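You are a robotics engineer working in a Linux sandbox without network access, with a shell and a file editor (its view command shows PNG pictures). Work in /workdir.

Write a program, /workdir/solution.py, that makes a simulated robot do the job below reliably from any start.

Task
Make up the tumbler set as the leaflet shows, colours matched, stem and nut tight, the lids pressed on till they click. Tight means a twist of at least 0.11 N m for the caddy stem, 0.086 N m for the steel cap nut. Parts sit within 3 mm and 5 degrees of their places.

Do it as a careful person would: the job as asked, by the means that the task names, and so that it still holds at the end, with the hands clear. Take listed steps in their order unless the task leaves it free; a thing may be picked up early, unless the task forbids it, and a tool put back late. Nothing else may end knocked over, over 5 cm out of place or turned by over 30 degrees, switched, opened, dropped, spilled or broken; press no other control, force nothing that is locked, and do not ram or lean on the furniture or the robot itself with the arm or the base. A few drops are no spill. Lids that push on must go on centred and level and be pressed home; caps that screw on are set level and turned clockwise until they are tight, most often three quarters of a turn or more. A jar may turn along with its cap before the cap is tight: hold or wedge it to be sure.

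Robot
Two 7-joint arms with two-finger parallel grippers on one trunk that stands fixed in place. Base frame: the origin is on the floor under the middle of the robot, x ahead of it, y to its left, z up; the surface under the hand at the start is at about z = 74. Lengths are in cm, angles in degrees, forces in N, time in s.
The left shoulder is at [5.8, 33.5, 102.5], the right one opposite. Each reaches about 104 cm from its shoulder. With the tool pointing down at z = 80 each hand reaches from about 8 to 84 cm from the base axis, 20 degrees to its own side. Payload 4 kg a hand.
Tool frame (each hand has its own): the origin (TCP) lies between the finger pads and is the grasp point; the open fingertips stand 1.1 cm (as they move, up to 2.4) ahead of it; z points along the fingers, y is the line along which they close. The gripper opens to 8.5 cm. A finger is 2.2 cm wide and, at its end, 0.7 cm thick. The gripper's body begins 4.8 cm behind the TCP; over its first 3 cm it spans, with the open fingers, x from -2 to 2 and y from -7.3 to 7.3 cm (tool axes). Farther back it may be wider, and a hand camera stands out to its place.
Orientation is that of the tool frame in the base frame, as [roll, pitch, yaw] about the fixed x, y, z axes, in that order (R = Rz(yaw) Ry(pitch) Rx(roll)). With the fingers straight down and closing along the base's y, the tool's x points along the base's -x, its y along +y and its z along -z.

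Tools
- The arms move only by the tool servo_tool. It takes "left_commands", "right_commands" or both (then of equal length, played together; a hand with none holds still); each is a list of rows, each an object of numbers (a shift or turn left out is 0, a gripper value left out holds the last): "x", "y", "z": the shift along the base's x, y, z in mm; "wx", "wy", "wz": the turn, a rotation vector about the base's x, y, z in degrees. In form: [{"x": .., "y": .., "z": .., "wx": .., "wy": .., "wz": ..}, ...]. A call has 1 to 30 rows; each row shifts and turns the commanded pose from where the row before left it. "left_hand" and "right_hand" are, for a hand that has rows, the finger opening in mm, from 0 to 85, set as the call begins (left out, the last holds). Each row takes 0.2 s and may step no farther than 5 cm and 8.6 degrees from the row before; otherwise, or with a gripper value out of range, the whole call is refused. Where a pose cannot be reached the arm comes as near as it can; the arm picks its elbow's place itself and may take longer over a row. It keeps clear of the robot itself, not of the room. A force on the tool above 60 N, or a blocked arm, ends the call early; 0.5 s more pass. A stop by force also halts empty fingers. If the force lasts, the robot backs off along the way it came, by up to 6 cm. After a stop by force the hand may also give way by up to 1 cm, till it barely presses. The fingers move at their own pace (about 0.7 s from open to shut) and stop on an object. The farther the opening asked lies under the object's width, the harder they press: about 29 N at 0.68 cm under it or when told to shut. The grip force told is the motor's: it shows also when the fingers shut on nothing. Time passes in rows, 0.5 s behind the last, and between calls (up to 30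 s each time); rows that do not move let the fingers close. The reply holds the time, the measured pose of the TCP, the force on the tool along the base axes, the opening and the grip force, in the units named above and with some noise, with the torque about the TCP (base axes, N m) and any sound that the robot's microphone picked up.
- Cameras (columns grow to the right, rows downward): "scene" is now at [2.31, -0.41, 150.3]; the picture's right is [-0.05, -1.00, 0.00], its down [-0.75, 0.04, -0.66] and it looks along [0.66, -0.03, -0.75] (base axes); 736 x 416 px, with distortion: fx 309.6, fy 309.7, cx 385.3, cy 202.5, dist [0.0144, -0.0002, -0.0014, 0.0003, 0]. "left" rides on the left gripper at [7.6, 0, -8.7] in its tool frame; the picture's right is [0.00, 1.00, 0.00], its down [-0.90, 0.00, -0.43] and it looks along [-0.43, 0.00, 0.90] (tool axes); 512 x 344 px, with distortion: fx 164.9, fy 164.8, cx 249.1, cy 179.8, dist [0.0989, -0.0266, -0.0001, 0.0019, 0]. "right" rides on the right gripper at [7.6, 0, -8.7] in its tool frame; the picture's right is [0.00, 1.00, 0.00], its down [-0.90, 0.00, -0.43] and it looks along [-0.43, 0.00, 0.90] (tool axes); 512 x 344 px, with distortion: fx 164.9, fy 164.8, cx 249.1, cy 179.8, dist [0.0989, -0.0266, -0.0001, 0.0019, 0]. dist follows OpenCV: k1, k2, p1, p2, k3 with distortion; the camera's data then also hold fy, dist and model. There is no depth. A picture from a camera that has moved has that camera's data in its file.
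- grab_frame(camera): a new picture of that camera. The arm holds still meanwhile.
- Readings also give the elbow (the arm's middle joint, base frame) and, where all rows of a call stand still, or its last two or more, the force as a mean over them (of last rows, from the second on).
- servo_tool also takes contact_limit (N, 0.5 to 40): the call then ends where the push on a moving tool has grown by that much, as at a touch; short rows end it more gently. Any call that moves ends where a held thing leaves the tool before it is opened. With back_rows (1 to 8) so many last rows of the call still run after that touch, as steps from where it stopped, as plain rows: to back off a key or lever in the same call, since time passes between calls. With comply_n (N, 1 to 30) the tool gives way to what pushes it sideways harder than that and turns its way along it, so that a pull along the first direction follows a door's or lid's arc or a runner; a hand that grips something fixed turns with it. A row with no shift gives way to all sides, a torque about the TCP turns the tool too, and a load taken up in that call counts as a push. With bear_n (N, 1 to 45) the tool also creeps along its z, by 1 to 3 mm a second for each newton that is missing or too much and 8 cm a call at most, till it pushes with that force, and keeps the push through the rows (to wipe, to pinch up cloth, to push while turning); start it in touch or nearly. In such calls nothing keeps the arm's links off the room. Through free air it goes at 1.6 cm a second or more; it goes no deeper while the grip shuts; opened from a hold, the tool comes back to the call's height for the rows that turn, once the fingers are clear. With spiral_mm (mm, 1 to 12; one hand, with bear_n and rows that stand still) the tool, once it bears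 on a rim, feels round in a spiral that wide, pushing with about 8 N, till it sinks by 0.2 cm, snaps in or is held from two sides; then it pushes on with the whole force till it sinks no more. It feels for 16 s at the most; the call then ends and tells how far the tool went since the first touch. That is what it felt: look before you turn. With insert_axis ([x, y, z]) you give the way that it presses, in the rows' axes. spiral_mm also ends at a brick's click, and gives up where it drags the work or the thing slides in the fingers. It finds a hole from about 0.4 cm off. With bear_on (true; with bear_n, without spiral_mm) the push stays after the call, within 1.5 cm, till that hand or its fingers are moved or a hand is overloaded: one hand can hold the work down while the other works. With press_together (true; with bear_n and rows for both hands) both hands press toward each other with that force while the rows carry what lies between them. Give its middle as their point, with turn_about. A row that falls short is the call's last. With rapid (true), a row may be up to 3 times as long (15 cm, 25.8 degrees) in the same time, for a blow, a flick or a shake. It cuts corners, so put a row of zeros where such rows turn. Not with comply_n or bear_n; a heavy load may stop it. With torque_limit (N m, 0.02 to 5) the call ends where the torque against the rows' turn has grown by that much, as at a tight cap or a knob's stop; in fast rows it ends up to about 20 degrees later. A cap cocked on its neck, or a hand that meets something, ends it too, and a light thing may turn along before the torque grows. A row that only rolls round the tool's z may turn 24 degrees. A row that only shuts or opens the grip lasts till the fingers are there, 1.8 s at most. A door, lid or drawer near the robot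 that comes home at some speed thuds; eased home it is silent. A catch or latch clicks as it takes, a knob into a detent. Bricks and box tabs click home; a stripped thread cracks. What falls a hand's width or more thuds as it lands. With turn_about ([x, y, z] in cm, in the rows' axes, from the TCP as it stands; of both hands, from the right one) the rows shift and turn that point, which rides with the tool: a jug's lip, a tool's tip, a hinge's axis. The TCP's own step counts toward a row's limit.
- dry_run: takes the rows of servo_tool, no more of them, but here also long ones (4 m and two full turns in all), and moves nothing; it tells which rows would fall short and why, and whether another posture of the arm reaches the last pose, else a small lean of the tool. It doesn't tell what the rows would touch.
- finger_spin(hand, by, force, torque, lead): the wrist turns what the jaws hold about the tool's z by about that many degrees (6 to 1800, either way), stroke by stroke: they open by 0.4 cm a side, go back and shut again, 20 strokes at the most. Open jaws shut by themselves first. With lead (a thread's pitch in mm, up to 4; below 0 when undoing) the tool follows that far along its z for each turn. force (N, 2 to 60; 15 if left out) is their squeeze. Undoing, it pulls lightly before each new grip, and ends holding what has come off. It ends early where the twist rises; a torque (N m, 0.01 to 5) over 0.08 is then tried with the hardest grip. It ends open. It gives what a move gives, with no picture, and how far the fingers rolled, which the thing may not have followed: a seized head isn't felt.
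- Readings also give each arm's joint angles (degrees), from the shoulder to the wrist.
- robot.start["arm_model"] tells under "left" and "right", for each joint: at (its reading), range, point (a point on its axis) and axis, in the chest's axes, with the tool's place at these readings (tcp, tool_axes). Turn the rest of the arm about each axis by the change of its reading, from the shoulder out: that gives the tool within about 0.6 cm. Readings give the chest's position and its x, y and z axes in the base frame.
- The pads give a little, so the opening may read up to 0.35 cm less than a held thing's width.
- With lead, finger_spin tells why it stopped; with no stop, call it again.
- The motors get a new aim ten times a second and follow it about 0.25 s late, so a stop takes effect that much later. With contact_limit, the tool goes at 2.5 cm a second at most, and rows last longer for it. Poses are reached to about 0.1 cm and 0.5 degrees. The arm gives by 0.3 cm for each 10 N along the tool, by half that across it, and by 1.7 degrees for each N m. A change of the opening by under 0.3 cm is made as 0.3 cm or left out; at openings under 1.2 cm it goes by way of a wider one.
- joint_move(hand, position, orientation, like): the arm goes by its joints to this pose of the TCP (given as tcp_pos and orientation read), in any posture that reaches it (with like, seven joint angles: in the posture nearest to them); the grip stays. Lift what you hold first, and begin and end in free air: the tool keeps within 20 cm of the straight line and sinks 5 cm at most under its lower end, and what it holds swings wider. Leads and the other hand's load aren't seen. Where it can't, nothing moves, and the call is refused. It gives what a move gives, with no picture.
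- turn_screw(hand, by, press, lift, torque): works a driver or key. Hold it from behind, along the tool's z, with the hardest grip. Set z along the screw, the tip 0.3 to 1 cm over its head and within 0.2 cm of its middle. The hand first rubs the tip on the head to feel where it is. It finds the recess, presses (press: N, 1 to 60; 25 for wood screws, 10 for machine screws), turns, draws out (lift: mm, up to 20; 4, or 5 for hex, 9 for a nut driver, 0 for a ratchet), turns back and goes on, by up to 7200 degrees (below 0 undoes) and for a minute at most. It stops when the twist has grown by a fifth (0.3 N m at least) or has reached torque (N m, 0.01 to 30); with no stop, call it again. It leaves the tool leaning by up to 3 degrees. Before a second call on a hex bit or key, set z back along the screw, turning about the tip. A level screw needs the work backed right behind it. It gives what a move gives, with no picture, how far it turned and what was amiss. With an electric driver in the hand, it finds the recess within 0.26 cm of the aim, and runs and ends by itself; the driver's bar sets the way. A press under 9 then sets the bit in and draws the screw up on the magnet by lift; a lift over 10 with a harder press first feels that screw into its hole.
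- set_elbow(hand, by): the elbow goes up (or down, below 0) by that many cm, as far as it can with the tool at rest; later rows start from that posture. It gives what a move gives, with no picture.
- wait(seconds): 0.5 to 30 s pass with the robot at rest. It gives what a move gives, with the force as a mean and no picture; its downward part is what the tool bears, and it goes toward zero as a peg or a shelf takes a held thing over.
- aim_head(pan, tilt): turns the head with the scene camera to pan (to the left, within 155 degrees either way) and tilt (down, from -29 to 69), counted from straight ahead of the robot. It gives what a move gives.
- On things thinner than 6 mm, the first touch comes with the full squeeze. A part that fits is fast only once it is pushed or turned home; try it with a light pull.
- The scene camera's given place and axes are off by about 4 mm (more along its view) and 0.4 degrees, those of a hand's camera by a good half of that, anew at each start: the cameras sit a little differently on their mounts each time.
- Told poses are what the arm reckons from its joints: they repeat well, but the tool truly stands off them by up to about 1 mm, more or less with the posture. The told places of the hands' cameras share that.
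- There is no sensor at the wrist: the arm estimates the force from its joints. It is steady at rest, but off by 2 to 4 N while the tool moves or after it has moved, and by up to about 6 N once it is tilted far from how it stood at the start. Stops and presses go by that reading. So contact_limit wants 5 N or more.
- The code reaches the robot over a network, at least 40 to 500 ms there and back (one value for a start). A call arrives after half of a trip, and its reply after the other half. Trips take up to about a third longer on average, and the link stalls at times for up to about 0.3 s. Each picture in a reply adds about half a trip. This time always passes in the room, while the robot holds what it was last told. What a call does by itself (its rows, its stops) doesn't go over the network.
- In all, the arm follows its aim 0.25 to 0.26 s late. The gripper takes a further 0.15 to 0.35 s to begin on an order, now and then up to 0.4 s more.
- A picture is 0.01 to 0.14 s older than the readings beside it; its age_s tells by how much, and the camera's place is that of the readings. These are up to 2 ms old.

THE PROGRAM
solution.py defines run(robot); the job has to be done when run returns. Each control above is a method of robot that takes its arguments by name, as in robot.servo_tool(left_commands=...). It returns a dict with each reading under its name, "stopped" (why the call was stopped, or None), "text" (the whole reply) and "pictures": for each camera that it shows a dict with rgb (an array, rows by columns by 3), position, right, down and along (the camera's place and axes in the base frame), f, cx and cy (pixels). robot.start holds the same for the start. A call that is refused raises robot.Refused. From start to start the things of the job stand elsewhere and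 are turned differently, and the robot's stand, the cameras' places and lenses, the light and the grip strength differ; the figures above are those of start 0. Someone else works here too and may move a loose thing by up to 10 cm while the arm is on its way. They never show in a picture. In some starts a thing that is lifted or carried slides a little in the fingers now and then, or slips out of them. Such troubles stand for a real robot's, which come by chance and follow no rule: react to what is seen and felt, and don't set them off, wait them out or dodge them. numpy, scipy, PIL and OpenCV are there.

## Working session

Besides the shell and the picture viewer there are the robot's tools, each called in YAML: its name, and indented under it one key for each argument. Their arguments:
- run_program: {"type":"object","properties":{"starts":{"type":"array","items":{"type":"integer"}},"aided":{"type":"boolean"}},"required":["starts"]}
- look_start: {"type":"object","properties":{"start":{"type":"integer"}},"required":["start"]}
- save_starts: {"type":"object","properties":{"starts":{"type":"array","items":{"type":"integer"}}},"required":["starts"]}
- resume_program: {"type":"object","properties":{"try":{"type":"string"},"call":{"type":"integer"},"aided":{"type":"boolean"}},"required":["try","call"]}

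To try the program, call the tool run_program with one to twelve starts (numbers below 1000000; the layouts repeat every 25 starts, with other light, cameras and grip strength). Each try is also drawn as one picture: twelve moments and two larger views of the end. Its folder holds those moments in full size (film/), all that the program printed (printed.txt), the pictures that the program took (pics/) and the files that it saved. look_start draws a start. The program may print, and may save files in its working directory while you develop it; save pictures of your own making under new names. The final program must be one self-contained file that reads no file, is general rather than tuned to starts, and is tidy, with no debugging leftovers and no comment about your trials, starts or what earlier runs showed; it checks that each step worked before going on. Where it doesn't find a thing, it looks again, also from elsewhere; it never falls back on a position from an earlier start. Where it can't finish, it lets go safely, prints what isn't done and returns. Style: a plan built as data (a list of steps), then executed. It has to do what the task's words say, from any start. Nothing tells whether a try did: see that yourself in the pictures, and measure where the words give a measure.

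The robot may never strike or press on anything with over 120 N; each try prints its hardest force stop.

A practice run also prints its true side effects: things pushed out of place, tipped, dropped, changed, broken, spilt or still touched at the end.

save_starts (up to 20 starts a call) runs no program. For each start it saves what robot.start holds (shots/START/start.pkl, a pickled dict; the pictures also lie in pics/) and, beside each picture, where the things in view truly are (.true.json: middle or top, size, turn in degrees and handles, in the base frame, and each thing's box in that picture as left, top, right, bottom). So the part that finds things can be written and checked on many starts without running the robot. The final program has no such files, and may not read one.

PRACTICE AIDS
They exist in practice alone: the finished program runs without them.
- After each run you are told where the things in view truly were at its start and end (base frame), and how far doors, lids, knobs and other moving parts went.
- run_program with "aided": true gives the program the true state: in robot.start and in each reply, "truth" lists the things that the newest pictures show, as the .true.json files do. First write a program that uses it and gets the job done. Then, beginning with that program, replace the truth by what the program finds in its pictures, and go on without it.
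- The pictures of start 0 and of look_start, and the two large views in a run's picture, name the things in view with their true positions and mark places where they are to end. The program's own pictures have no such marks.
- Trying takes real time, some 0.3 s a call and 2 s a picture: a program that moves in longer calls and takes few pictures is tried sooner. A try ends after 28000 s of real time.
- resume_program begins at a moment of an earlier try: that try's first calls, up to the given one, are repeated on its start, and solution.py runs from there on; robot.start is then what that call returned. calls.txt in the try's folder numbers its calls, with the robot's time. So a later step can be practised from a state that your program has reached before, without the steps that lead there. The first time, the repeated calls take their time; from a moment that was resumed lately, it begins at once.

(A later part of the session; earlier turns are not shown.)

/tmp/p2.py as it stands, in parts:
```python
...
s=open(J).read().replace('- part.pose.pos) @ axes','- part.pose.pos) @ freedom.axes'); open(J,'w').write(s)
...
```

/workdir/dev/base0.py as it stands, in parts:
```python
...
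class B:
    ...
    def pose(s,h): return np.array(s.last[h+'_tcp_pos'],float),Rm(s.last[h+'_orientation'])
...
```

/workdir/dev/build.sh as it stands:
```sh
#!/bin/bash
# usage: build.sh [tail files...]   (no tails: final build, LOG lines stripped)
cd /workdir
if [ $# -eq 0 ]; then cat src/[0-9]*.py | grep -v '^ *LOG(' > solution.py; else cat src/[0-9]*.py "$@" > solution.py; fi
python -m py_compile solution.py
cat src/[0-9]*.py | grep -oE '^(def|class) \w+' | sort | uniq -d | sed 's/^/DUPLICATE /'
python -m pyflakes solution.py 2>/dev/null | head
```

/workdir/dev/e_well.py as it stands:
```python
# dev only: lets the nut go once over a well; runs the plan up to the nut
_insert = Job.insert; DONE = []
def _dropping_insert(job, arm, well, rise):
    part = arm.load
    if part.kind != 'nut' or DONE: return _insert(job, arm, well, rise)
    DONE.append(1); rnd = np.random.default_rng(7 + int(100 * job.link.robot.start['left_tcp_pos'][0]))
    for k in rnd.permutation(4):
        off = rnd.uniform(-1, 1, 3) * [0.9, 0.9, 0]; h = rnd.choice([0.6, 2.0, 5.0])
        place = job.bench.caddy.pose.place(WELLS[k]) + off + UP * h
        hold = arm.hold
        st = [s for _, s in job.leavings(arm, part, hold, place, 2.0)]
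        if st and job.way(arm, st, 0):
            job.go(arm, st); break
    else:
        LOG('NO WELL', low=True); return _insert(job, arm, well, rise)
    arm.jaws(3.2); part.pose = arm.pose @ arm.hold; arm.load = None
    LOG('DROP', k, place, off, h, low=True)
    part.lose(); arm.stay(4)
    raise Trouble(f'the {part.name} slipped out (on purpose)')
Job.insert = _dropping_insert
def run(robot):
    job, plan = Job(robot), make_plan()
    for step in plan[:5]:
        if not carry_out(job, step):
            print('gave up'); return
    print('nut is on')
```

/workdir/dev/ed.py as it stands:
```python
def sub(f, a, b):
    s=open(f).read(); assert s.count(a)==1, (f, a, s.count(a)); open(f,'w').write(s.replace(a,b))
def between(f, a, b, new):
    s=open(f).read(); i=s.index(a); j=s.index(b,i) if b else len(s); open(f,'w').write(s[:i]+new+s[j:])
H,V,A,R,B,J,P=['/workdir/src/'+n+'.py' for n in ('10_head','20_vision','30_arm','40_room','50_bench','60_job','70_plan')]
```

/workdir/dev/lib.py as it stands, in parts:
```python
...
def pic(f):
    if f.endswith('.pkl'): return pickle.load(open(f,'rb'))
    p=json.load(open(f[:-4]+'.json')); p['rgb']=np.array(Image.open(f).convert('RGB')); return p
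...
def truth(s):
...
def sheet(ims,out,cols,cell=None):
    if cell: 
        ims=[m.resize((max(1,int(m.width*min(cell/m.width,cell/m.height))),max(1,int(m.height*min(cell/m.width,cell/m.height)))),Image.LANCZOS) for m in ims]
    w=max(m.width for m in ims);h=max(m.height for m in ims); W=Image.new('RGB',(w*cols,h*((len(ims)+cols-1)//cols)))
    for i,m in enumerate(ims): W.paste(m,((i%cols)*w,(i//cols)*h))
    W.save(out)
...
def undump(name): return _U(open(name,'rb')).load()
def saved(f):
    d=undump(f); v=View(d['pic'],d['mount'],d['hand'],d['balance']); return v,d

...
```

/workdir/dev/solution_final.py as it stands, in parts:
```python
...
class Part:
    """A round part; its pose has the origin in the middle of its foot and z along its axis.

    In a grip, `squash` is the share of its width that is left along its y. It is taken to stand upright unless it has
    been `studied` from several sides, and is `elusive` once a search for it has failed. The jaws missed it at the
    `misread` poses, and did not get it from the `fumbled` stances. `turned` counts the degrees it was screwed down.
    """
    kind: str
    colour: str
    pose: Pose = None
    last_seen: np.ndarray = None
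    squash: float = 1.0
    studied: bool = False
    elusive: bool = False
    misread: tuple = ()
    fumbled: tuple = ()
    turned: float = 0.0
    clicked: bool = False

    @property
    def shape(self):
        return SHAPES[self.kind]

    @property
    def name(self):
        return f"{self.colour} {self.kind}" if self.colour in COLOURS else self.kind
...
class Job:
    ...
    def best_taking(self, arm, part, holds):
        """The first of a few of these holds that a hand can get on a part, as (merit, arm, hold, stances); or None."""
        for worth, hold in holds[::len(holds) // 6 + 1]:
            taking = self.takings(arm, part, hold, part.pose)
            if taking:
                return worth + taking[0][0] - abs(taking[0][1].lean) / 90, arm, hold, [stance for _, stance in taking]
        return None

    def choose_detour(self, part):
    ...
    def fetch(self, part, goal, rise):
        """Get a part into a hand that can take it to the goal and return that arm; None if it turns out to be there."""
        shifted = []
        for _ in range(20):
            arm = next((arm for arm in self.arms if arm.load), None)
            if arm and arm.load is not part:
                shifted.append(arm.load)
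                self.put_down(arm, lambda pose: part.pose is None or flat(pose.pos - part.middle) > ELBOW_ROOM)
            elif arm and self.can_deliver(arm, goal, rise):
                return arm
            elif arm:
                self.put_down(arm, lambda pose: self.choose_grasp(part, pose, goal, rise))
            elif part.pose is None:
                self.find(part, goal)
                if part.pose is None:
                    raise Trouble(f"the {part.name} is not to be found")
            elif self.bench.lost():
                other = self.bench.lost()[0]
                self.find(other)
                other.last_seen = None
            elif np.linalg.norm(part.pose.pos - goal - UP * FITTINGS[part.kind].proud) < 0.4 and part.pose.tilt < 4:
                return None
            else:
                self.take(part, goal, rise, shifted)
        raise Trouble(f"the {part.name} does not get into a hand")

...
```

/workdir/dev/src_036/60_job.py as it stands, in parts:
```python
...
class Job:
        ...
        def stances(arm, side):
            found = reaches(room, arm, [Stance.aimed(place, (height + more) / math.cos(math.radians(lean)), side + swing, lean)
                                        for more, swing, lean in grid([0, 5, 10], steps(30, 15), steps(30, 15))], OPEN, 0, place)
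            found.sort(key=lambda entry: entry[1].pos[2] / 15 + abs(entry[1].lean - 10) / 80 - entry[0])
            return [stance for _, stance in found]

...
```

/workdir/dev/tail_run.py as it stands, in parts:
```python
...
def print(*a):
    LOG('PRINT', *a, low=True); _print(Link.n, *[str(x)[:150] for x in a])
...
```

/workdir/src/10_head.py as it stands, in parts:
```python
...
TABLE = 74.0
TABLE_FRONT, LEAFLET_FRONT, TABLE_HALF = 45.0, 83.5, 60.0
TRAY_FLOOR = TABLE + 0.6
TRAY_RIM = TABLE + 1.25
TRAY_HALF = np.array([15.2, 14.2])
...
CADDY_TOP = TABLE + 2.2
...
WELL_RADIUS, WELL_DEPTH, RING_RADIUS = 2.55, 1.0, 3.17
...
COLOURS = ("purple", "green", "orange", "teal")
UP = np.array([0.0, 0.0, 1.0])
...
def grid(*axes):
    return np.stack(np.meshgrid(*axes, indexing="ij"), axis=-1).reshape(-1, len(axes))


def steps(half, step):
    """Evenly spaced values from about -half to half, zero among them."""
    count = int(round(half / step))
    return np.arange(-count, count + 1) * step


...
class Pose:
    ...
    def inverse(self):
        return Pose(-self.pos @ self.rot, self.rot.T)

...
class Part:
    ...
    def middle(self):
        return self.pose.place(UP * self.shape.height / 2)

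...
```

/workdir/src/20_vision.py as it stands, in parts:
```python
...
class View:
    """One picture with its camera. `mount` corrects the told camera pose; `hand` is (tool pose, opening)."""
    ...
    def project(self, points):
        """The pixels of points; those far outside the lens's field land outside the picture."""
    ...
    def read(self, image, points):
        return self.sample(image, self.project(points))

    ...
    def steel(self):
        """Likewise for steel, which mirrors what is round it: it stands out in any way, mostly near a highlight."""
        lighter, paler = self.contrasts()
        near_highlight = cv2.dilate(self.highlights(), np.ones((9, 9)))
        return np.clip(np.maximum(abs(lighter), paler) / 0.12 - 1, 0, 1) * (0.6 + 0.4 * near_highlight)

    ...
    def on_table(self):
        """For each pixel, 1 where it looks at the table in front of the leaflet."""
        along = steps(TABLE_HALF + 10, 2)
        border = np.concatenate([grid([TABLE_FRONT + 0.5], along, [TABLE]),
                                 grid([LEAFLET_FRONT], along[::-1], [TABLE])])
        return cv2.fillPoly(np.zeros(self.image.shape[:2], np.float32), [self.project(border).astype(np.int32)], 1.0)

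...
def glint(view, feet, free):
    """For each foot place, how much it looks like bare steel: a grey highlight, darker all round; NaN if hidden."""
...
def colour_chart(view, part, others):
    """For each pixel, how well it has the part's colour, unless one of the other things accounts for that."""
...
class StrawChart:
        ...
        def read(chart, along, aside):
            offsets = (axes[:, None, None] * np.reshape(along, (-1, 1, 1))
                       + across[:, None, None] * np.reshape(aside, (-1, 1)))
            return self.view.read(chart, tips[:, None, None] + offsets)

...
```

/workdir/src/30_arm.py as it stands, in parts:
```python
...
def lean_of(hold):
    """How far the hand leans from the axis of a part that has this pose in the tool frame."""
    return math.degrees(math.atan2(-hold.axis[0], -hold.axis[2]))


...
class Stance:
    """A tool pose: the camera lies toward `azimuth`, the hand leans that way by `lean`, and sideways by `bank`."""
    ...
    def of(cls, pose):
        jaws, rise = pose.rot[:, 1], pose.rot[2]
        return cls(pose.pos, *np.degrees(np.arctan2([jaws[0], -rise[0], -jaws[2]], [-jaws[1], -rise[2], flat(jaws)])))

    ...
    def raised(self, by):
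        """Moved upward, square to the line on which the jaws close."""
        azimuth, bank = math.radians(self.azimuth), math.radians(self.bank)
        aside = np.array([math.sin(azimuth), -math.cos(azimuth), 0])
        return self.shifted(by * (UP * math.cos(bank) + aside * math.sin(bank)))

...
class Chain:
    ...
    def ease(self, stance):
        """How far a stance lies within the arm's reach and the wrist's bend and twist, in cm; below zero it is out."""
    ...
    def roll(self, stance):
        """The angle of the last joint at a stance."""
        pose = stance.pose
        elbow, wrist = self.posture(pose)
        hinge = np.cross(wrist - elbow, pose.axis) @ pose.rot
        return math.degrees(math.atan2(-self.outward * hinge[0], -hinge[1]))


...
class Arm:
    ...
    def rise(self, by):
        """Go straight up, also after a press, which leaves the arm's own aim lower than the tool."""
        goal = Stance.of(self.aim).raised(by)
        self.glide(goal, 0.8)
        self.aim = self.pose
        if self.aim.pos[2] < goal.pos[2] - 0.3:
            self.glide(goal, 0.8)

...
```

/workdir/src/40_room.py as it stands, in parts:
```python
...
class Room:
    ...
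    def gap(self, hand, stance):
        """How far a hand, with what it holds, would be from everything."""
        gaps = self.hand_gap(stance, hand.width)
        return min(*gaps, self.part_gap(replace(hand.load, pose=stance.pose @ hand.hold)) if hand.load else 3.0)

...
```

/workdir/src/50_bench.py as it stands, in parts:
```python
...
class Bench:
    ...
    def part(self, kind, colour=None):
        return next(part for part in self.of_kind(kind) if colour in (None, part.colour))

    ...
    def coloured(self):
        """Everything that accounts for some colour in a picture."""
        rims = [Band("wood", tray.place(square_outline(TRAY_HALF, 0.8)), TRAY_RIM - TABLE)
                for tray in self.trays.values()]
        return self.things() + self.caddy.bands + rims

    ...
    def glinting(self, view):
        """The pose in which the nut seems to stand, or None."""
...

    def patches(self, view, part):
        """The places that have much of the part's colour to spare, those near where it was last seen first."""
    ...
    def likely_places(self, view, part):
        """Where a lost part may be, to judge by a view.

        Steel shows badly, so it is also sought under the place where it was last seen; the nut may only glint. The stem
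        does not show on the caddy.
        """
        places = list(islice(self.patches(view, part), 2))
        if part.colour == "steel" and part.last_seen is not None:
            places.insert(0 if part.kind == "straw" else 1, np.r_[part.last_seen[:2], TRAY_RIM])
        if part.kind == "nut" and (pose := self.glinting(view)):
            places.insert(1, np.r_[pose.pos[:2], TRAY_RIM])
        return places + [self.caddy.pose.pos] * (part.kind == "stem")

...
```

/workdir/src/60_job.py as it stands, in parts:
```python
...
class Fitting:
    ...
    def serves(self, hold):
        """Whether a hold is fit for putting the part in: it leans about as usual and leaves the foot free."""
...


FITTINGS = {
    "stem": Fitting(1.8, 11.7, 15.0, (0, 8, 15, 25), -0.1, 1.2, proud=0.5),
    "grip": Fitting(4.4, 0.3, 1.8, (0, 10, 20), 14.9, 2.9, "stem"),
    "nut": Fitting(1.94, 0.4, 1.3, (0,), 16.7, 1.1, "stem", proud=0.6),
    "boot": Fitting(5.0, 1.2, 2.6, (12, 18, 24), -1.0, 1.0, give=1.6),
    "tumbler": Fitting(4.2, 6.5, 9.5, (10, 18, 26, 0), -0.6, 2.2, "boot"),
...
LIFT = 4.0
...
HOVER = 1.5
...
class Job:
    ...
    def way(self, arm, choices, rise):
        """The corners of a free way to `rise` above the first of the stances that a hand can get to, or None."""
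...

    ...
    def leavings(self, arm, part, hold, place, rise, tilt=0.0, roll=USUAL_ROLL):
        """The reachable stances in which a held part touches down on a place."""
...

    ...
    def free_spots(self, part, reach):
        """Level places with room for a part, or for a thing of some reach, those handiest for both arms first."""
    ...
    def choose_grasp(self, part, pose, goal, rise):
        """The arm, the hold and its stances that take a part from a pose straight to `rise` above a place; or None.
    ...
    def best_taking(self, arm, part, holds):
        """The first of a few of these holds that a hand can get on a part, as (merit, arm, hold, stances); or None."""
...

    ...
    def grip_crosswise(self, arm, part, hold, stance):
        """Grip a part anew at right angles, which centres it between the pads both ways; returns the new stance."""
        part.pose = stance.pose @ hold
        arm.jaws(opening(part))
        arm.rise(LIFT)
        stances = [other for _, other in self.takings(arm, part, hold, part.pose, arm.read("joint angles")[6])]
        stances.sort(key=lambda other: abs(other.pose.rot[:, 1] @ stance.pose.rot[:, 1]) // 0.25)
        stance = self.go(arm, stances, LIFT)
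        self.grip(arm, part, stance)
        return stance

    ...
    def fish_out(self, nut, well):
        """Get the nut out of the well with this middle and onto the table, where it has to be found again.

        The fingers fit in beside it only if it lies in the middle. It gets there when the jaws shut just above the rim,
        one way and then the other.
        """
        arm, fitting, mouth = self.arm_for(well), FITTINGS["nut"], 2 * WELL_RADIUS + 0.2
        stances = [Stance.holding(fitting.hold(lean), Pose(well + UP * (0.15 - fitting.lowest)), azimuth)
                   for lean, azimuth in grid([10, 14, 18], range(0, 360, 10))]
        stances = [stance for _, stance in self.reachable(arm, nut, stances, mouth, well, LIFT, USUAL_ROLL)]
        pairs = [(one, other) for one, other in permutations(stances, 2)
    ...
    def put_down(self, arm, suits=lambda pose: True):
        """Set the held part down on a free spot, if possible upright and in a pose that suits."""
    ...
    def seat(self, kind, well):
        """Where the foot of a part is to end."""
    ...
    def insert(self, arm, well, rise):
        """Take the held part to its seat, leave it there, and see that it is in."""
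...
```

```bash
cd /workdir; export OMP_NUM_THREADS=1; cat > /tmp/d1.py <<'E'
import sys; sys.path.insert(0,'/workdir/dev')
from lib import *
job=undump('/workdir/runs/071_start114/ck_04.pkl'); v,d=saved('/workdir/runs/071_start114/v365.pkl')
job.bench=d['bench']; nut=d['load']; left,right=job.arms
goal=job.seat('nut',None); rise=FITTINGS['nut'].depth+HOVER
print(goal, lean_of(d['hold']), d['hold'].pos, FITTINGS['nut'].hold(0).pos, FITTINGS['nut'].serves(d['hold']))
for hold in (FITTINGS['nut'].hold(0), d['hold']):
    for arm in job.arms:
        L=job.leavings(arm,nut,hold,goal,rise); print(arm.side,len(L),[(int(s.azimuth),round(min(arm.chain.ease(s),arm.chain.ease(s.raised(rise+1))),2)) for _,s in L[:6]])
left.load,left.hold=nut,d['hold']; left.aim=Stance(np.array([53.82,19.85,81.41]),-106.17,0).pose
job.link.readings['left_width']=1.99
L=[s for _,s in job.leavings(left,nut,d['hold'],goal,rise)]
print(job.way(left,L,rise))
print(left.chain.roll(Stance.of(left.aim)), [round(left.chain.roll(s)) for s in L[:5]])
room=job.bench.room(nut); print(room.gap(left.hand,Stance.of(left.aim)), [round(room.gap(left.hand,s.raised(rise)),2) for s in L[:5]])
E
python /tmp/d1.py
```

```text
[ 57.85 -10.1   92.9 ] 0.034970407590179164 [-0.02  0.    2.77] [0.  0.  2.8] True
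left 0 []
right 33 [(180, np.float64(9.02)), (190, np.float64(9.02)), (170, np.float64(9.02)), (200, np.float64(9.02)), (160, np.float64(9.02)), (210, np.float64(9.02))]
left 0 []
right 33 [(180, np.float64(9.07)), (190, np.float64(9.07)), (170, np.float64(9.07)), (200, np.float64(9.07)), (160, np.float64(9.06)), (210, np.float64(9.07))]
None
48.95465240364422 []
3.0 []
```

```bash
cd /workdir; export OMP_NUM_THREADS=1; ls runs/071_start117/v2[4-7]*; sed -n '/^def colour_chart/,/^def [a-z_]*(/p;/^def shines/,/^def [a-z_]*(/p;/def on_table/,/^    def [a-z_]*(/p' src/20_vision.py; cat > /tmp/d2.py <<'E'
import sys; sys.path.insert(0,'/workdir/dev')
from lib import *
ims=[]
for f in sorted(glob.glob('/workdir/runs/071_start117/v2[4-6]*.pkl'))[1:5]:
    v,d=saved(f); b=d['bench']; nut=b.part('nut'); print(f,nut.last_seen,[p[:2] for p in b.likely_places(v,nut)])
    ims.append(Image.fromarray(v.image.astype(np.uint8))); ims.append(Image.fromarray((np.clip(colour_chart(v,nut,b.coloured()),0,1)*255).astype(np.uint8)).convert('RGB'))
sheet(ims,'/tmp/m.png',2)
E
python /tmp/d2.py
```

```text
runs/071_start117/v242.pkl
runs/071_start117/v250.pkl
runs/071_start117/v255.pkl
runs/071_start117/v258.pkl
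runs/071_start117/v263.pkl
runs/071_start117/v267.pkl
runs/071_start117/v270.pkl
runs/071_start117/v273.pkl
runs/071_start117/v277.pkl
    def on_table(self):
        """For each pixel, 1 where it looks at the table in front of the leaflet."""
        along = steps(TABLE_HALF + 10, 2)
        border = np.concatenate([grid([TABLE_FRONT + 0.5], along, [TABLE]),
                                 grid([LEAFLET_FRONT], along[::-1], [TABLE])])
        return cv2.fillPoly(np.zeros(self.image.shape[:2], np.float32), [self.project(border).astype(np.int32)], 1.0)

    def without(self, others):
def colour_chart(view, part, others):
    """For each pixel, how well it has the part's colour, unless one of the other things accounts for that."""
    tint = view.steel() if part.colour == "steel" else view.tint(part.colour)
    if part.colour not in COLOURS:
        tint = tint * view.on_table()
    others = [other for other in others
              if other.colour == part.colour or not (part.colour in COLOURS or isinstance(other, Caddy))]
    chart = cv2.morphologyEx(tint * view.unexplained(others), cv2.MORPH_CLOSE, np.ones((5, 5)))
    return np.maximum(chart, binary_erosion(binary_fill_holes(chart > 0.5)))


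def frames_along(axes):
def shines(views, middles, others):
    """For each place of the nut's middle, the share of the views in which something shines white on it."""
    points = middles[:, None] + np.concatenate([0.68 * ring(8) - 0.4 * UP, 0.68 * ring(8), 0.38 * ring(8) + 0.6 * UP])
    return np.mean([view.read(view.highlights(), points).max(axis=1) * view.shows(middles + UP, others)
                    for view in views], axis=0)


def measure_nut(views, nut, places, others):
/workdir/runs/071_start117/v250.pkl [51.99  3.57 74.93] [array([ 81.2, -25.6]), array([51.6,  3.6]), array([51.99,  3.57]), array([52. ,  3.6])]
/workdir/runs/071_start117/v255.pkl [51.99  3.57 74.93] [array([80.8, -4.4]), array([ 75.2, -20. ]), array([51.99,  3.57]), array([ 80.8, -26.4])]
/workdir/runs/071_start117/v258.pkl [51.99  3.57 74.93] [array([52.8,  2. ]), array([ 60.4, -20. ]), array([51.99,  3.57]), array([82.4,  1.2])]
/workdir/runs/071_start117/v263.pkl [51.99  3.57 74.93] [array([82.4, -0.4]), array([51.99,  3.57]), array([ 82. , -20.8])]
```

View /tmp/m.png

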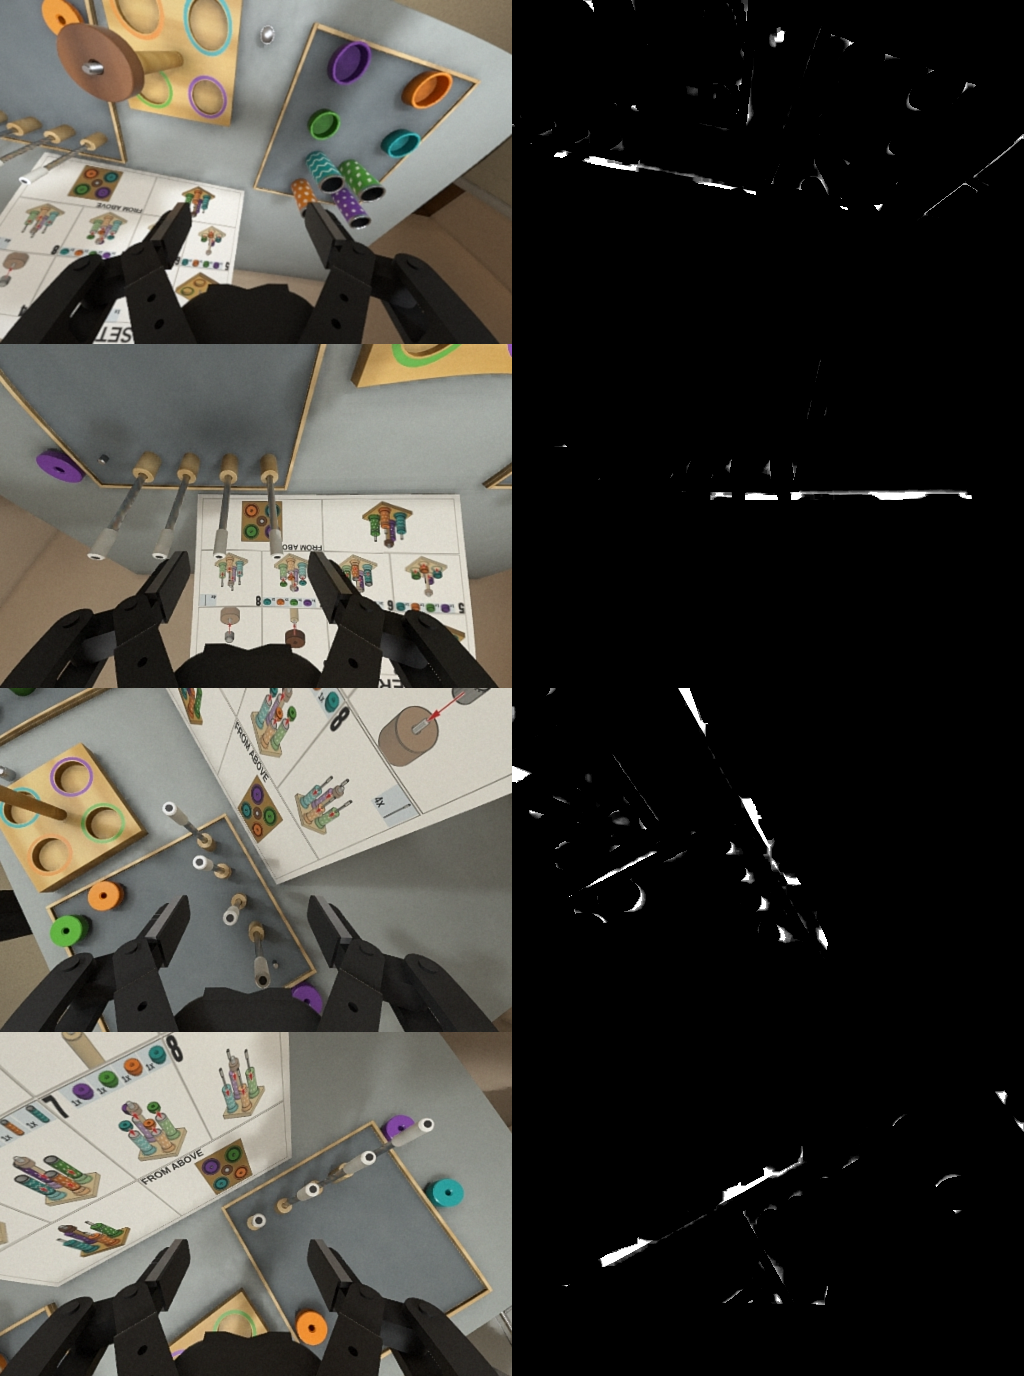

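```bash
cd /workdir; export OMP_NUM_THREADS=1; grep -n "LEAFLET" src/*.py | cut -c1-170; grep -n "    def " src/20_vision.py | head -30; ls shots | head -30; ls shots/17/pics
```

```text
src/10_head.py:23:TABLE_FRONT, LEAFLET_FRONT, TABLE_HALF = 45.0, 83.5, 60.0
src/20_vision.py:134:                                 grid([LEAFLET_FRONT], along[::-1], [TABLE])])
src/20_vision.py:689:    points = points[(points[:, 0] > TABLE_FRONT - 3) & (points[:, 0] < LEAFLET_FRONT - 0.5)]
src/40_room.py:7:LEAFLET = (grid([LEAFLET_FRONT], np.arange(-24.0, 22, 2), np.arange(2.0, 36, 2)) @ [[1, 0, 0], [0, 1, 0], [0.3, 0, 1]]
src/40_room.py:19:        self.points = np.concatenate([thing.skin() for thing in things] + rims + [LEAFLET])
src/40_room.py:67:        return TABLE_FRONT - 2 < part.middle[0] < LEAFLET_FRONT + 1 and sunk < 0.55 and shown.mean() > 0.35
src/40_room.py:76:        free = (stations[:, 2] > self.floor(stations, -0.5) - 0.1) & (stations[:, 0] < LEAFLET_FRONT)
src/40_room.py:79:        return (free.reshape(-1, 17).all(axis=1) & (stations[8::17, 0] < LEAFLET_FRONT - 2)
src/50_bench.py:85:        amount *= (places[:, 0] < LEAFLET_FRONT) & (abs(places[:, 1] - self.caddy.pose.pos[1]) < TABLE_HALF - 5)
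14:    def __init__(self, picture, mount=None, hand=None, balance=None):
37:    def eye(self):
40:    def project(self, points):
54:    def sample(image, pixels, method=cv2.INTER_LINEAR):
61:    def read(self, image, points):
64:    def tint(self, colour):
72:    def contrasts(self):
78:    def highlights(self):
82:    def steel(self):
88:    def shows(self, points, others=(), margin=0.15):
106:    def unexplained(self, others, margin=0.3):
120:    def depths(self, things):
130:    def on_table(self):
137:    def without(self, others):
143:    def edges(self, thing, pose, others):
152:    def edge_strength(self, pixels, normals):
158:    def trace(self, pixels, normals, reach):
184:    def apply(self, pose, change):
201:    def good(self):
232:    def __init__(self, views, poses, thing, others, reach):
241:    def misfit(self, pose):
245:    def fit(self, pose):
265:    def pose_for(values):
270:    def fit_in(view, lift):
399:    def means(points):
498:    def depth(axes):
501:    def cover(middles, axes):
601:    def merit(fit):
630:    def __init__(self, view, things):
648:    def shows(self, points, margin):
0
1
10
1000
1001
1002
1003
1004
1005
1006
1007
1008
1009
1010
1011
1012
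1013
1014
1015
1016
1017
1018
1019
1020
1021
1022
1023
1024
1025
1026
000_left.json
000_left.png
000_left.true.json
000_right.json
000_right.png
000_right.true.json
000_scene.json
000_scene.png
000_scene.true.json
```

```bash
cd /workdir; export OMP_NUM_THREADS=1; cat > /tmp/d3.py <<'E'
import sys; sys.path.insert(0,'/workdir/dev')
from lib import *
ims=[]
xs=np.arange(90,77,-1/6); ys=np.arange(35,-45,-1/6)
for s in range(25):
    v=View(pic(f'/workdir/shots/{s}/pics/000_scene.png'))
    P=grid(xs,ys,[TABLE]); px=v.project(P).reshape(len(xs),len(ys),2).astype(np.float32)
    im=Image.fromarray(cv2.remap(v.image.astype(np.float32),px[...,0],px[...,1],cv2.INTER_LINEAR).clip(0,255).astype(np.uint8)); d=ImageDraw.Draw(im)
    for y in (22,-24): d.line([(35-y)*6,(90-83.5)*6-3,(35-y)*6,(90-83.5)*6+3],fill=(255,0,0)); d.line([(35-y)*6-6,(90-83.5)*6,(35-y)*6+6,(90-83.5)*6],fill=(255,0,0))
    d.text((2,2),f"{s} {truth(s)['caddy'][0][:2]}",fill=(255,255,0)); ims.append(im)
sheet(ims,'/tmp/m.png',2)
E
python /tmp/d3.py
```

```text
(no output)
```

View /tmp/m.png

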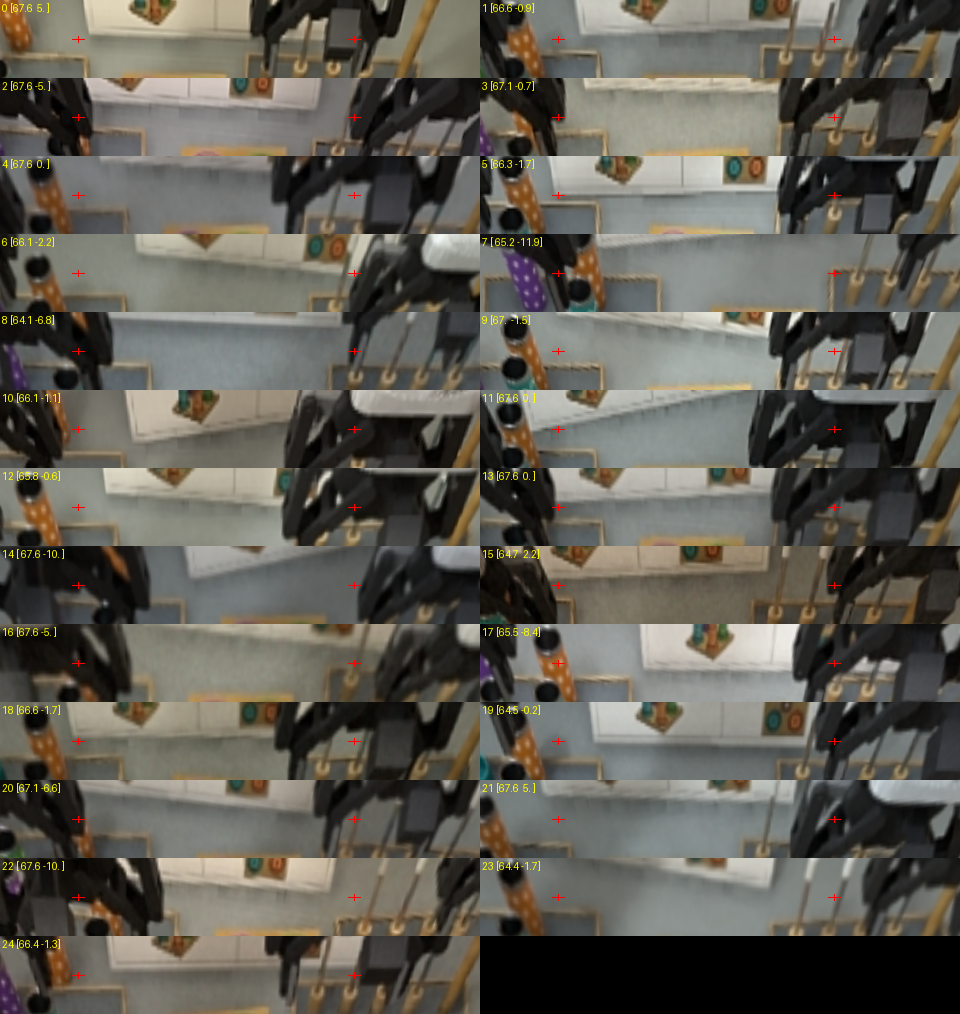

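```bash
cd /workdir; export OMP_NUM_THREADS=1; grep -n "on_table\|colour_chart" src/*.py | cut -c1-160; python - <<'E'
exec(open('dev/ed.py').read())
sub(V, '''    def on_table(self):
        """For each pixel, 1 where it looks at the table in front of the leaflet."""
        along = steps(TABLE_HALF + 10, 2)
        border = np.concatenate([grid([TABLE_FRONT + 0.5], along, [TABLE]),
                                 grid([LEAFLET_FRONT], along[::-1], [TABLE])])
''', '''    def on_table(self, farthest=LEAFLET_FRONT):
        """For each pixel, 1 where it looks at the table in front of the leaflet."""
        along = steps(TABLE_HALF + 10, 2)
        border = np.concatenate([grid([TABLE_FRONT + 0.5], along, [TABLE]), grid([farthest], along[::-1], [TABLE])])
''')
sub(V, '''    tint = view.steel() if part.colour == "steel" else view.tint(part.colour)
    if part.colour not in COLOURS:
        tint = tint * view.on_table()
''', '''    tint = view.steel() if part.colour == "steel" else view.tint(part.colour)
    if part.colour not in COLOURS:
        tint = tint * view.on_table(STEEL_LIMIT if part.colour == "steel" else LEAFLET_FRONT)
''')
sub(H, '''TRAY_FLOOR = TABLE + 0.6
''', '''STEEL_LIMIT = LEAFLET_FRONT - 2.7  # farther back, the leaflet's white foot may pass for steel
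TRAY_FLOOR = TABLE + 0.6
''')
sub(R, '''        return TABLE_FRONT - 2 < part.middle[0] < LEAFLET_FRONT + 1 and sunk < 0.55 and shown.mean() > 0.35
''', '''        farthest = STEEL_LIMIT if part.kind == "nut" else LEAFLET_FRONT + 1
        return TABLE_FRONT - 2 < part.middle[0] < farthest and sunk < 0.55 and shown.mean() > 0.35
''')
sub(R, "np.arange(-24.0, 22, 2)", "np.arange(-30.0, 22, 2)")
sub(B, '''        Steel shows badly, so it is also sought under the place where it was last seen; the nut may only glint. The stem
        does not show on the caddy.
        """
        places = list(islice(self.patches(view, part), 2))
        if part.colour == "steel" and part.last_seen is not None:
            places.insert(0 if part.kind == "straw" else 1, np.r_[part.last_seen[:2], TRAY_RIM])
        if part.kind == "nut" and (pose := self.glinting(view)):
''', '''        Steel shows badly, so it is also sought under the place where it was last seen: first of all, unless it is the
        nut and may have bounced away. The nut may only glint. The stem does not show on the caddy.
        """
        places = list(islice(self.patches(view, part), 2))
        if part.colour == "steel" and part.last_seen is not None:
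            bounced = part.kind == "nut" and part.last_seen[2] > CADDY_TOP + 2
            places.insert(1 if bounced else 0, np.r_[part.last_seen[:2], TRAY_RIM])
        if part.kind == "nut" and (pose := self.glinting(view)):
''')
sub(J, '''        arm.rise(LIFT)
        self.put_down(arm)

    def make_room''', '''        arm.rise(LIFT)

    def make_room''')
sub(J, '''"""Get the nut out of the well with this middle and onto the table, where it has to be found again.
''', '''"""Lift the nut out of the well with this middle.
''')
E
bash dev/build.sh; python dev/lint.py; python /tmp/d2.py; sed -n '/def fish_out/,/def make_room/p' src/60_job.py
```

```text
src/20_vision.py:130:    def on_table(self):
src/20_vision.py:453:def colour_chart(view, part, others):
src/20_vision.py:457:        tint = tint * view.on_table()
src/20_vision.py:495:        against = (1 - colour_chart(view, part, [])) * (0.3 + 0.7 * view.unexplained(others))
src/20_vision.py:496:        votes.append(cv2.GaussianBlur(colour_chart(view, part, others) - against, (0, 0), 1.5))
src/20_vision.py:645:        self.white = (white * np.maximum(view.on_table(), coloured)).astype(np.float32)
src/20_vision.py:788:    return np.average(view.read(colour_chart(view, part, []), points), weights=weights)
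src/50_bench.py:83:        chart = from_above(view, colour_chart(view, part, self.coloured()), TRAY_RIM + 0.5)
unused run
2924 lines; over 120: 0 over 125: 0 max 120
[]
/workdir/runs/071_start117/v250.pkl [51.99  3.57 74.93] [array([51.99,  3.57]), array([51.6,  3.6]), array([52. ,  3.6])]
/workdir/runs/071_start117/v255.pkl [51.99  3.57 74.93] [array([51.99,  3.57]), array([ 75.2, -20. ])]
/workdir/runs/071_start117/v258.pkl [51.99  3.57 74.93] [array([51.99,  3.57]), array([ 60.4, -20. ]), array([52.8,  2. ])]
/workdir/runs/071_start117/v263.pkl [51.99  3.57 74.93] [array([51.99,  3.57])]
    def fish_out(self, nut, well):
        """Lift the nut out of the well with this middle.

        The fingers fit in beside it only if it lies in the middle. It gets there when the jaws shut just above the rim,
        one way and then the other.
        """
        arm, fitting, mouth = self.arm_for(well), FITTINGS["nut"], 2 * WELL_RADIUS + 0.2
        stances = [Stance.holding(fitting.hold(lean), Pose(well + UP * (0.15 - fitting.lowest)), azimuth)
                   for lean, azimuth in grid([10, 14, 18], range(0, 360, 10))]
        stances = [stance for _, stance in self.reachable(arm, nut, stances, mouth, well, LIFT, USUAL_ROLL)]
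        pairs = [(one, other) for one, other in permutations(stances, 2)
                 if abs(math.cos(math.radians(one.azimuth - other.azimuth))) < 0.4]
        nut.lose()
        if not pairs:
            raise Trouble("no hand gets at the nut in its well")
        for stance in min(pairs, key=lambda pair: pair[0].lean + pair[1].lean):
            arm.jaws(mouth)
            stance = self.go(arm, [stance], LIFT)
            arm.glide(stance.raised(0.3), 0.5, contact_limit=8)
            arm.settle(stance)
            arm.jaws(fitting.diameter - 0.3)
            LOG("fish", arm.side, stance.values, arm.width, low=True)
        arm.jaws(fitting.diameter + 0.55)
        arm.glide(stance.raised(0.1 - WELL_DEPTH), 0.15, contact_limit=6)
        arm.jaws(0)
        LOG("fished", arm.pose.pos - stance.pos, arm.width, low=True)
        if arm.width < fitting.diameter - 0.6:
            raise Trouble("the jaws missed the nut in its well")
        arm.load, arm.hold, arm.held_width = nut, arm.pose.inverse() @ Pose(well - UP * WELL_DEPTH), arm.width
        arm.rise(LIFT)

    def make_room(self, part, shifted):
```

```bash
cd /workdir; export OMP_NUM_THREADS=1; python - <<'E'
exec(open('dev/ed.py').read())
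sub(J, '''        arm.load, arm.hold, arm.held_width = nut, arm.pose.inverse() @ Pose(well - UP * WELL_DEPTH), arm.width
''', '''        nut.pose = Pose(well - UP * WELL_DEPTH)
        arm.load, arm.hold, arm.held_width = nut, arm.pose.inverse() @ nut.pose, arm.width
''')
E
cat >> /tmp/d1.py <<'E'
for spot in job.free_spots(nut,0)[:30]:
    r=[len(job.leavings(a,nut,FITTINGS['nut'].hold(l),spot+0.3*UP,HOVER)) for a in job.arms for l in (0,10,20)]
    g=job.choose_grasp(nut,Pose(spot),goal,rise)
    print(spot,r,g and g[0].side)
nut.pose=Pose(np.array([54,19.9,74.6])); nut.studied=True; left.load=None
for l in (0,10,20,30):
    for a in job.arms:
        t=job.best_taking(a,nut,[(-l/80,FITTINGS['nut'].hold(l))]); print(l,a.side,t and round(t[0],2))
E
python /tmp/d1.py | tail -40
```

```text
48.95465240364422 []
3.0 []
[54.  19.9 74.6] [33, 33, 27, 32, 15, 15] None
[70.  -0.1 74. ] [0, 14, 7, 0, 14, 12] None
[72.  -0.1 74. ] [0, 11, 8, 0, 11, 12] None
[72.  -2.1 74. ] [0, 8, 8, 0, 13, 11] None
[72.  -4.1 74. ] [0, 6, 6, 0, 14, 11] None
[74.  -0.1 74. ] [0, 7, 9, 0, 7, 12] None
[74.  -2.1 74. ] [0, 4, 11, 0, 9, 12] None
[72.  -6.1 74. ] [0, 2, 5, 32, 13, 11] right
[74.  -4.1 74. ] [0, 1, 7, 0, 10, 10] None
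[72.  -8.1 74. ] [0, 0, 3, 32, 13, 11] right
[74.  -6.1 74. ] [0, 0, 5, 0, 12, 9] None
[ 72.  -10.1  74. ] [0, 0, 2, 32, 13, 10] right
[72.   9.9 74.6] [16, 3, 2, 0, 0, 2] None
[74.  -8.1 74. ] [0, 0, 4, 0, 14, 10] None
[ 72.  -12.1  74. ] [0, 0, 1, 32, 15, 12] right
[ 74.  -10.1  74. ] [0, 0, 3, 0, 14, 10] None
[74.   9.9 74.6] [20, 2, 0, 0, 0, 0] None
[ 70.  -16.1  74. ] [0, 0, 0, 32, 21, 7] right
[ 72.  -14.1  74. ] [0, 0, 1, 32, 18, 9] right
[ 74.  -12.1  74. ] [0, 0, 1, 32, 16, 11] right
[74.  11.9 74.6] [17, 0, 0, 0, 0, 0] None
[ 70.  -18.1  74. ] [0, 0, 0, 32, 25, 10] right
[ 72.  -16.1  74. ] [0, 0, 0, 33, 21, 9] right
[ 74.  -14.1  74. ] [0, 0, 0, 32, 17, 7] right
[ 70.  -20.1  74. ] [0, 0, 0, 29, 30, 12] right
[ 72.  -18.1  74. ] [0, 0, 0, 30, 20, 10] right
[ 74.  -16.1  74. ] [0, 0, 0, 32, 16, 8] right
[ 72.  -20.1  74. ] [0, 0, 0, 29, 21, 10] right
[ 74.  -18.1  74. ] [0, 0, 0, 28, 15, 13] right
[ 74.  -20.1  74. ] [0, 0, 0, 28, 16, 11] right
0 left 3.2
0 right None
10 left 2.96
10 right 2.95
20 left 2.71
20 right 2.7
30 left 2.34
30 right 2.43
```

```bash
cd /workdir; export OMP_NUM_THREADS=1; python - <<'E'
exec(open('dev/ed.py').read())
sub(H, '''    `misread` poses, and did not get it from the `fumbled` stances. `turned` counts the degrees it was screwed down.
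''', '''    `misread` poses, and did not get it from the `fumbled` stances. The hands on the `shunted` sides had to set it down
    on the way to its seat. `turned` counts the degrees it was screwed down.
''')
sub(H, '''    fumbled: tuple = ()
''', '''    fumbled: tuple = ()
    shunted: tuple = ()
''')
sub(J, '''            if taking:
                return worth + taking[0][0] - abs(taking[0][1].lean) / 90, arm, hold, [stance for _, stance in taking]
''', '''            if taking:
                merit = worth + taking[0][0] - abs(taking[0][1].lean) / 90 - 0.15 * part.shunted.count(arm.side)
                return merit, arm, hold, [stance for _, stance in taking]
''')
sub(J, '''            elif arm:
                self.put_down(arm, lambda pose: self.choose_grasp''', '''            elif arm:
                part.shunted += (arm.side,)
                self.put_down(arm, lambda pose: self.choose_grasp''')
E
bash dev/build.sh; python dev/lint.py; diff <(cat dev/solution_final.py) solution.py
```

```text
unused run
2929 lines; over 120: 0 over 125: 0 max 120
[]
23a24
> STEEL_LIMIT = LEAFLET_FRONT - 2.7  # farther back, the leaflet's white foot may pass for steel
215c216,217
<     `misread` poses, and did not get it from the `fumbled` stances. `turned` counts the degrees it was screwed down.
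---
>     `misread` poses, and did not get it from the `fumbled` stances. The hands on the `shunted` sides had to set it down
>     on the way to its seat. `turned` counts the degrees it was screwed down.
225a228
>     shunted: tuple = ()
344c347
<         """Which of the points (in the caddy's frame) lie under its top as seen from the eye."""
---
>         """Which of the points (in the caddy's frame) lie under its top as seen from the eye, and not down a well."""
346c349,350
<         return (points[:, 2] < margin) & (abs(crossing[:, :2]).max(axis=1) < CADDY_HALF + margin)
---
>         in_well = np.maximum(flat(abs(crossing) - WELLS[0]), flat(abs(points) - WELLS[0])) < WELL_RADIUS - 0.3
>         return (points[:, 2] < margin) & (abs(crossing[:, :2]).max(axis=1) < CADDY_HALF + margin) & ~in_well
496c500
<     def on_table(self):
---
>     def on_table(self, farthest=LEAFLET_FRONT):
499,500c503
<         border = np.concatenate([grid([TABLE_FRONT + 0.5], along, [TABLE]),
<                                  grid([LEAFLET_FRONT], along[::-1], [TABLE])])
---
>         border = np.concatenate([grid([TABLE_FRONT + 0.5], along, [TABLE]), grid([farthest], along[::-1], [TABLE])])
823c826
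<         tint = tint * view.on_table()
---
>         tint = tint * view.on_table(STEEL_LIMIT if part.colour == "steel" else LEAFLET_FRONT)
1223c1226,1228
<         count = math.ceil(max(np.linalg.norm(change[:3]) / stride, np.linalg.norm(change[3:]) / min(8, 4 * stride), 1))
---
>         skew = math.sin(math.radians(max(abs(self.bank), abs(other.bank))))  # in a bank, swing and lean partly add up
>         angle = math.sqrt(change[3:] @ change[3:] + 2 * skew * abs(change[3] * change[4]))
>         count = math.ceil(max(np.linalg.norm(change[:3]) / stride, angle / min(8, 4 * stride), 1))
1362,1363c1367,1368
<     def servo(self, rows, **options):
<         """Send rows to the arm, and notice if what it holds has left the fingers."""
---
>     def servo(self, rows, aim, **options):
>         """Send rows that lead to a new aim, and notice if what the hand holds has left the fingers."""
1365,1366c1370
<         if reply["stopped"] or "bear_n" in options:
<             self.aim = self.pose
---
>         self.aim = self.pose if reply["stopped"] or "bear_n" in options else aim
1378,1382c1382,1385
<             rows = []
<             for stance in stances[first:first + 30]:
<                 goal = stance.pose
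<                 twist = Rotation.from_matrix(goal.rot @ self.aim.rot.T).as_rotvec(degrees=True)
<                 values = np.round(np.r_[10 * (goal.pos - self.aim.pos), twist], 4)
---
>             poses, rows = [self.aim] + [stance.pose for stance in stances[first:first + 30]], []
>             for before, after in zip(poses, poses[1:]):
>                 twist = Rotation.from_matrix(after.rot @ before.rot.T).as_rotvec(degrees=True)
>                 values = np.round(np.r_[10 * (after.pos - before.pos), twist], 4)
1384,1385c1387
<                 self.aim = goal
<             reply = self.servo(rows, **options)
---
>             reply = self.servo(rows, poses[-1], **options)
1418c1420
<         return self.servo([{"x": 0.0}] * rows, **options)
---
>         return self.servo([{"x": 0.0}] * rows, self.aim, **options)
1424c1426
<             if self.servo([{"wz": float(by / count)}] * min(30, count - first), **options)["stopped"]:
---
>             if self.servo([{"wz": float(by / count)}] * min(30, count - first), self.aim, **options)["stopped"]:
1478c1480
< LEAFLET = (grid([LEAFLET_FRONT], np.arange(-24.0, 22, 2), np.arange(2.0, 36, 2)) @ [[1, 0, 0], [0, 1, 0], [0.3, 0, 1]]
---
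> LEAFLET = (grid([LEAFLET_FRONT], np.arange(-30.0, 22, 2), np.arange(2.0, 36, 2)) @ [[1, 0, 0], [0, 1, 0], [0.3, 0, 1]]
1538c1540,1541
<         return TABLE_FRONT - 2 < part.middle[0] < LEAFLET_FRONT + 1 and sunk < 0.55 and shown.mean() > 0.35
---
>         farthest = STEEL_LIMIT if part.kind == "nut" else LEAFLET_FRONT + 1
>         return TABLE_FRONT - 2 < part.middle[0] < farthest and sunk < 0.55 and shown.mean() > 0.35
1737,1738c1740,1741
<         Steel shows badly, so it is also sought under the place where it was last seen; the nut may only glint. The stem
<         does not show on the caddy.
---
>         Steel shows badly, so it is also sought under the place where it was last seen: first of all, unless it is the
>         nut and may have bounced away. The nut may only glint. The stem does not show on the caddy.
1742c1745,1746
<             places.insert(0 if part.kind == "straw" else 1, np.r_[part.last_seen[:2], TRAY_RIM])
---
>             bounced = part.kind == "nut" and part.last_seen[2] > CADDY_TOP + 2
>             places.insert(1 if bounced else 0, np.r_[part.last_seen[:2], TRAY_RIM])
1752c1756
<             return places
---
>             return places[flat(places - near) < SHAPES["grip"].radius]
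2344c2348,2349
<                 return worth + taking[0][0] - abs(taking[0][1].lean) / 90, arm, hold, [stance for _, stance in taking]
---
>                 merit = worth + taking[0][0] - abs(taking[0][1].lean) / 90 - 0.15 * part.shunted.count(arm.side)
>                 return merit, arm, hold, [stance for _, stance in taking]
2466a2472,2501
>     def fish_out(self, nut, well):
>         """Lift the nut out of the well with this middle.
> 
>         The fingers fit in beside it only if it lies in the middle. It gets there when the jaws shut just above the rim,
>         one way and then the other.
>         """
>         arm, fitting, mouth = self.arm_for(well), FITTINGS["nut"], 2 * WELL_RADIUS + 0.2
>         stances = [Stance.holding(fitting.hold(lean), Pose(well + UP * (0.15 - fitting.lowest)), azimuth)
>                    for lean, azimuth in grid([10, 14, 18], range(0, 360, 10))]
>         stances = [stance for _, stance in self.reachable(arm, nut, stances, mouth, well, LIFT, USUAL_ROLL)]
>         pairs = [(one, other) for one, other in permutations(stances, 2)
>                  if abs(math.cos(math.radians(one.azimuth - other.azimuth))) < 0.4]
>         nut.lose()
>         if not pairs:
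>             raise Trouble("no hand gets at the nut in its well")
>         for stance in min(pairs, key=lambda pair: pair[0].lean + pair[1].lean):
>             arm.jaws(mouth)
>             stance = self.go(arm, [stance], LIFT)
>             arm.glide(stance.raised(0.3), 0.5, contact_limit=8)
>             arm.settle(stance)
>             arm.jaws(fitting.diameter - 0.3)
>         arm.jaws(fitting.diameter + 0.55)
>         arm.glide(stance.raised(0.1 - WELL_DEPTH), 0.15, contact_limit=6)
>         arm.jaws(0)
>         if arm.width < fitting.diameter - 0.6:
>             raise Trouble("the jaws missed the nut in its well")
>         nut.pose = Pose(well - UP * WELL_DEPTH)
>         arm.load, arm.hold, arm.held_width = nut, arm.pose.inverse() @ nut.pose, arm.width
>         arm.rise(LIFT)
> 
2481a2517,2519
>         well = min(self.bench.caddy.pose.place(WELLS), key=lambda well: flat(well - part.middle))
>         if part.kind == "nut" and flat(well - part.middle) < WELL_RADIUS:
>             return self.fish_out(part, well)
2507a2546
>                 part.shunted += (arm.side,)
```

```bash
cd /workdir; bash dev/build.sh dev/tail_run.py dev/e_well.py
```

```text
(no output)
```

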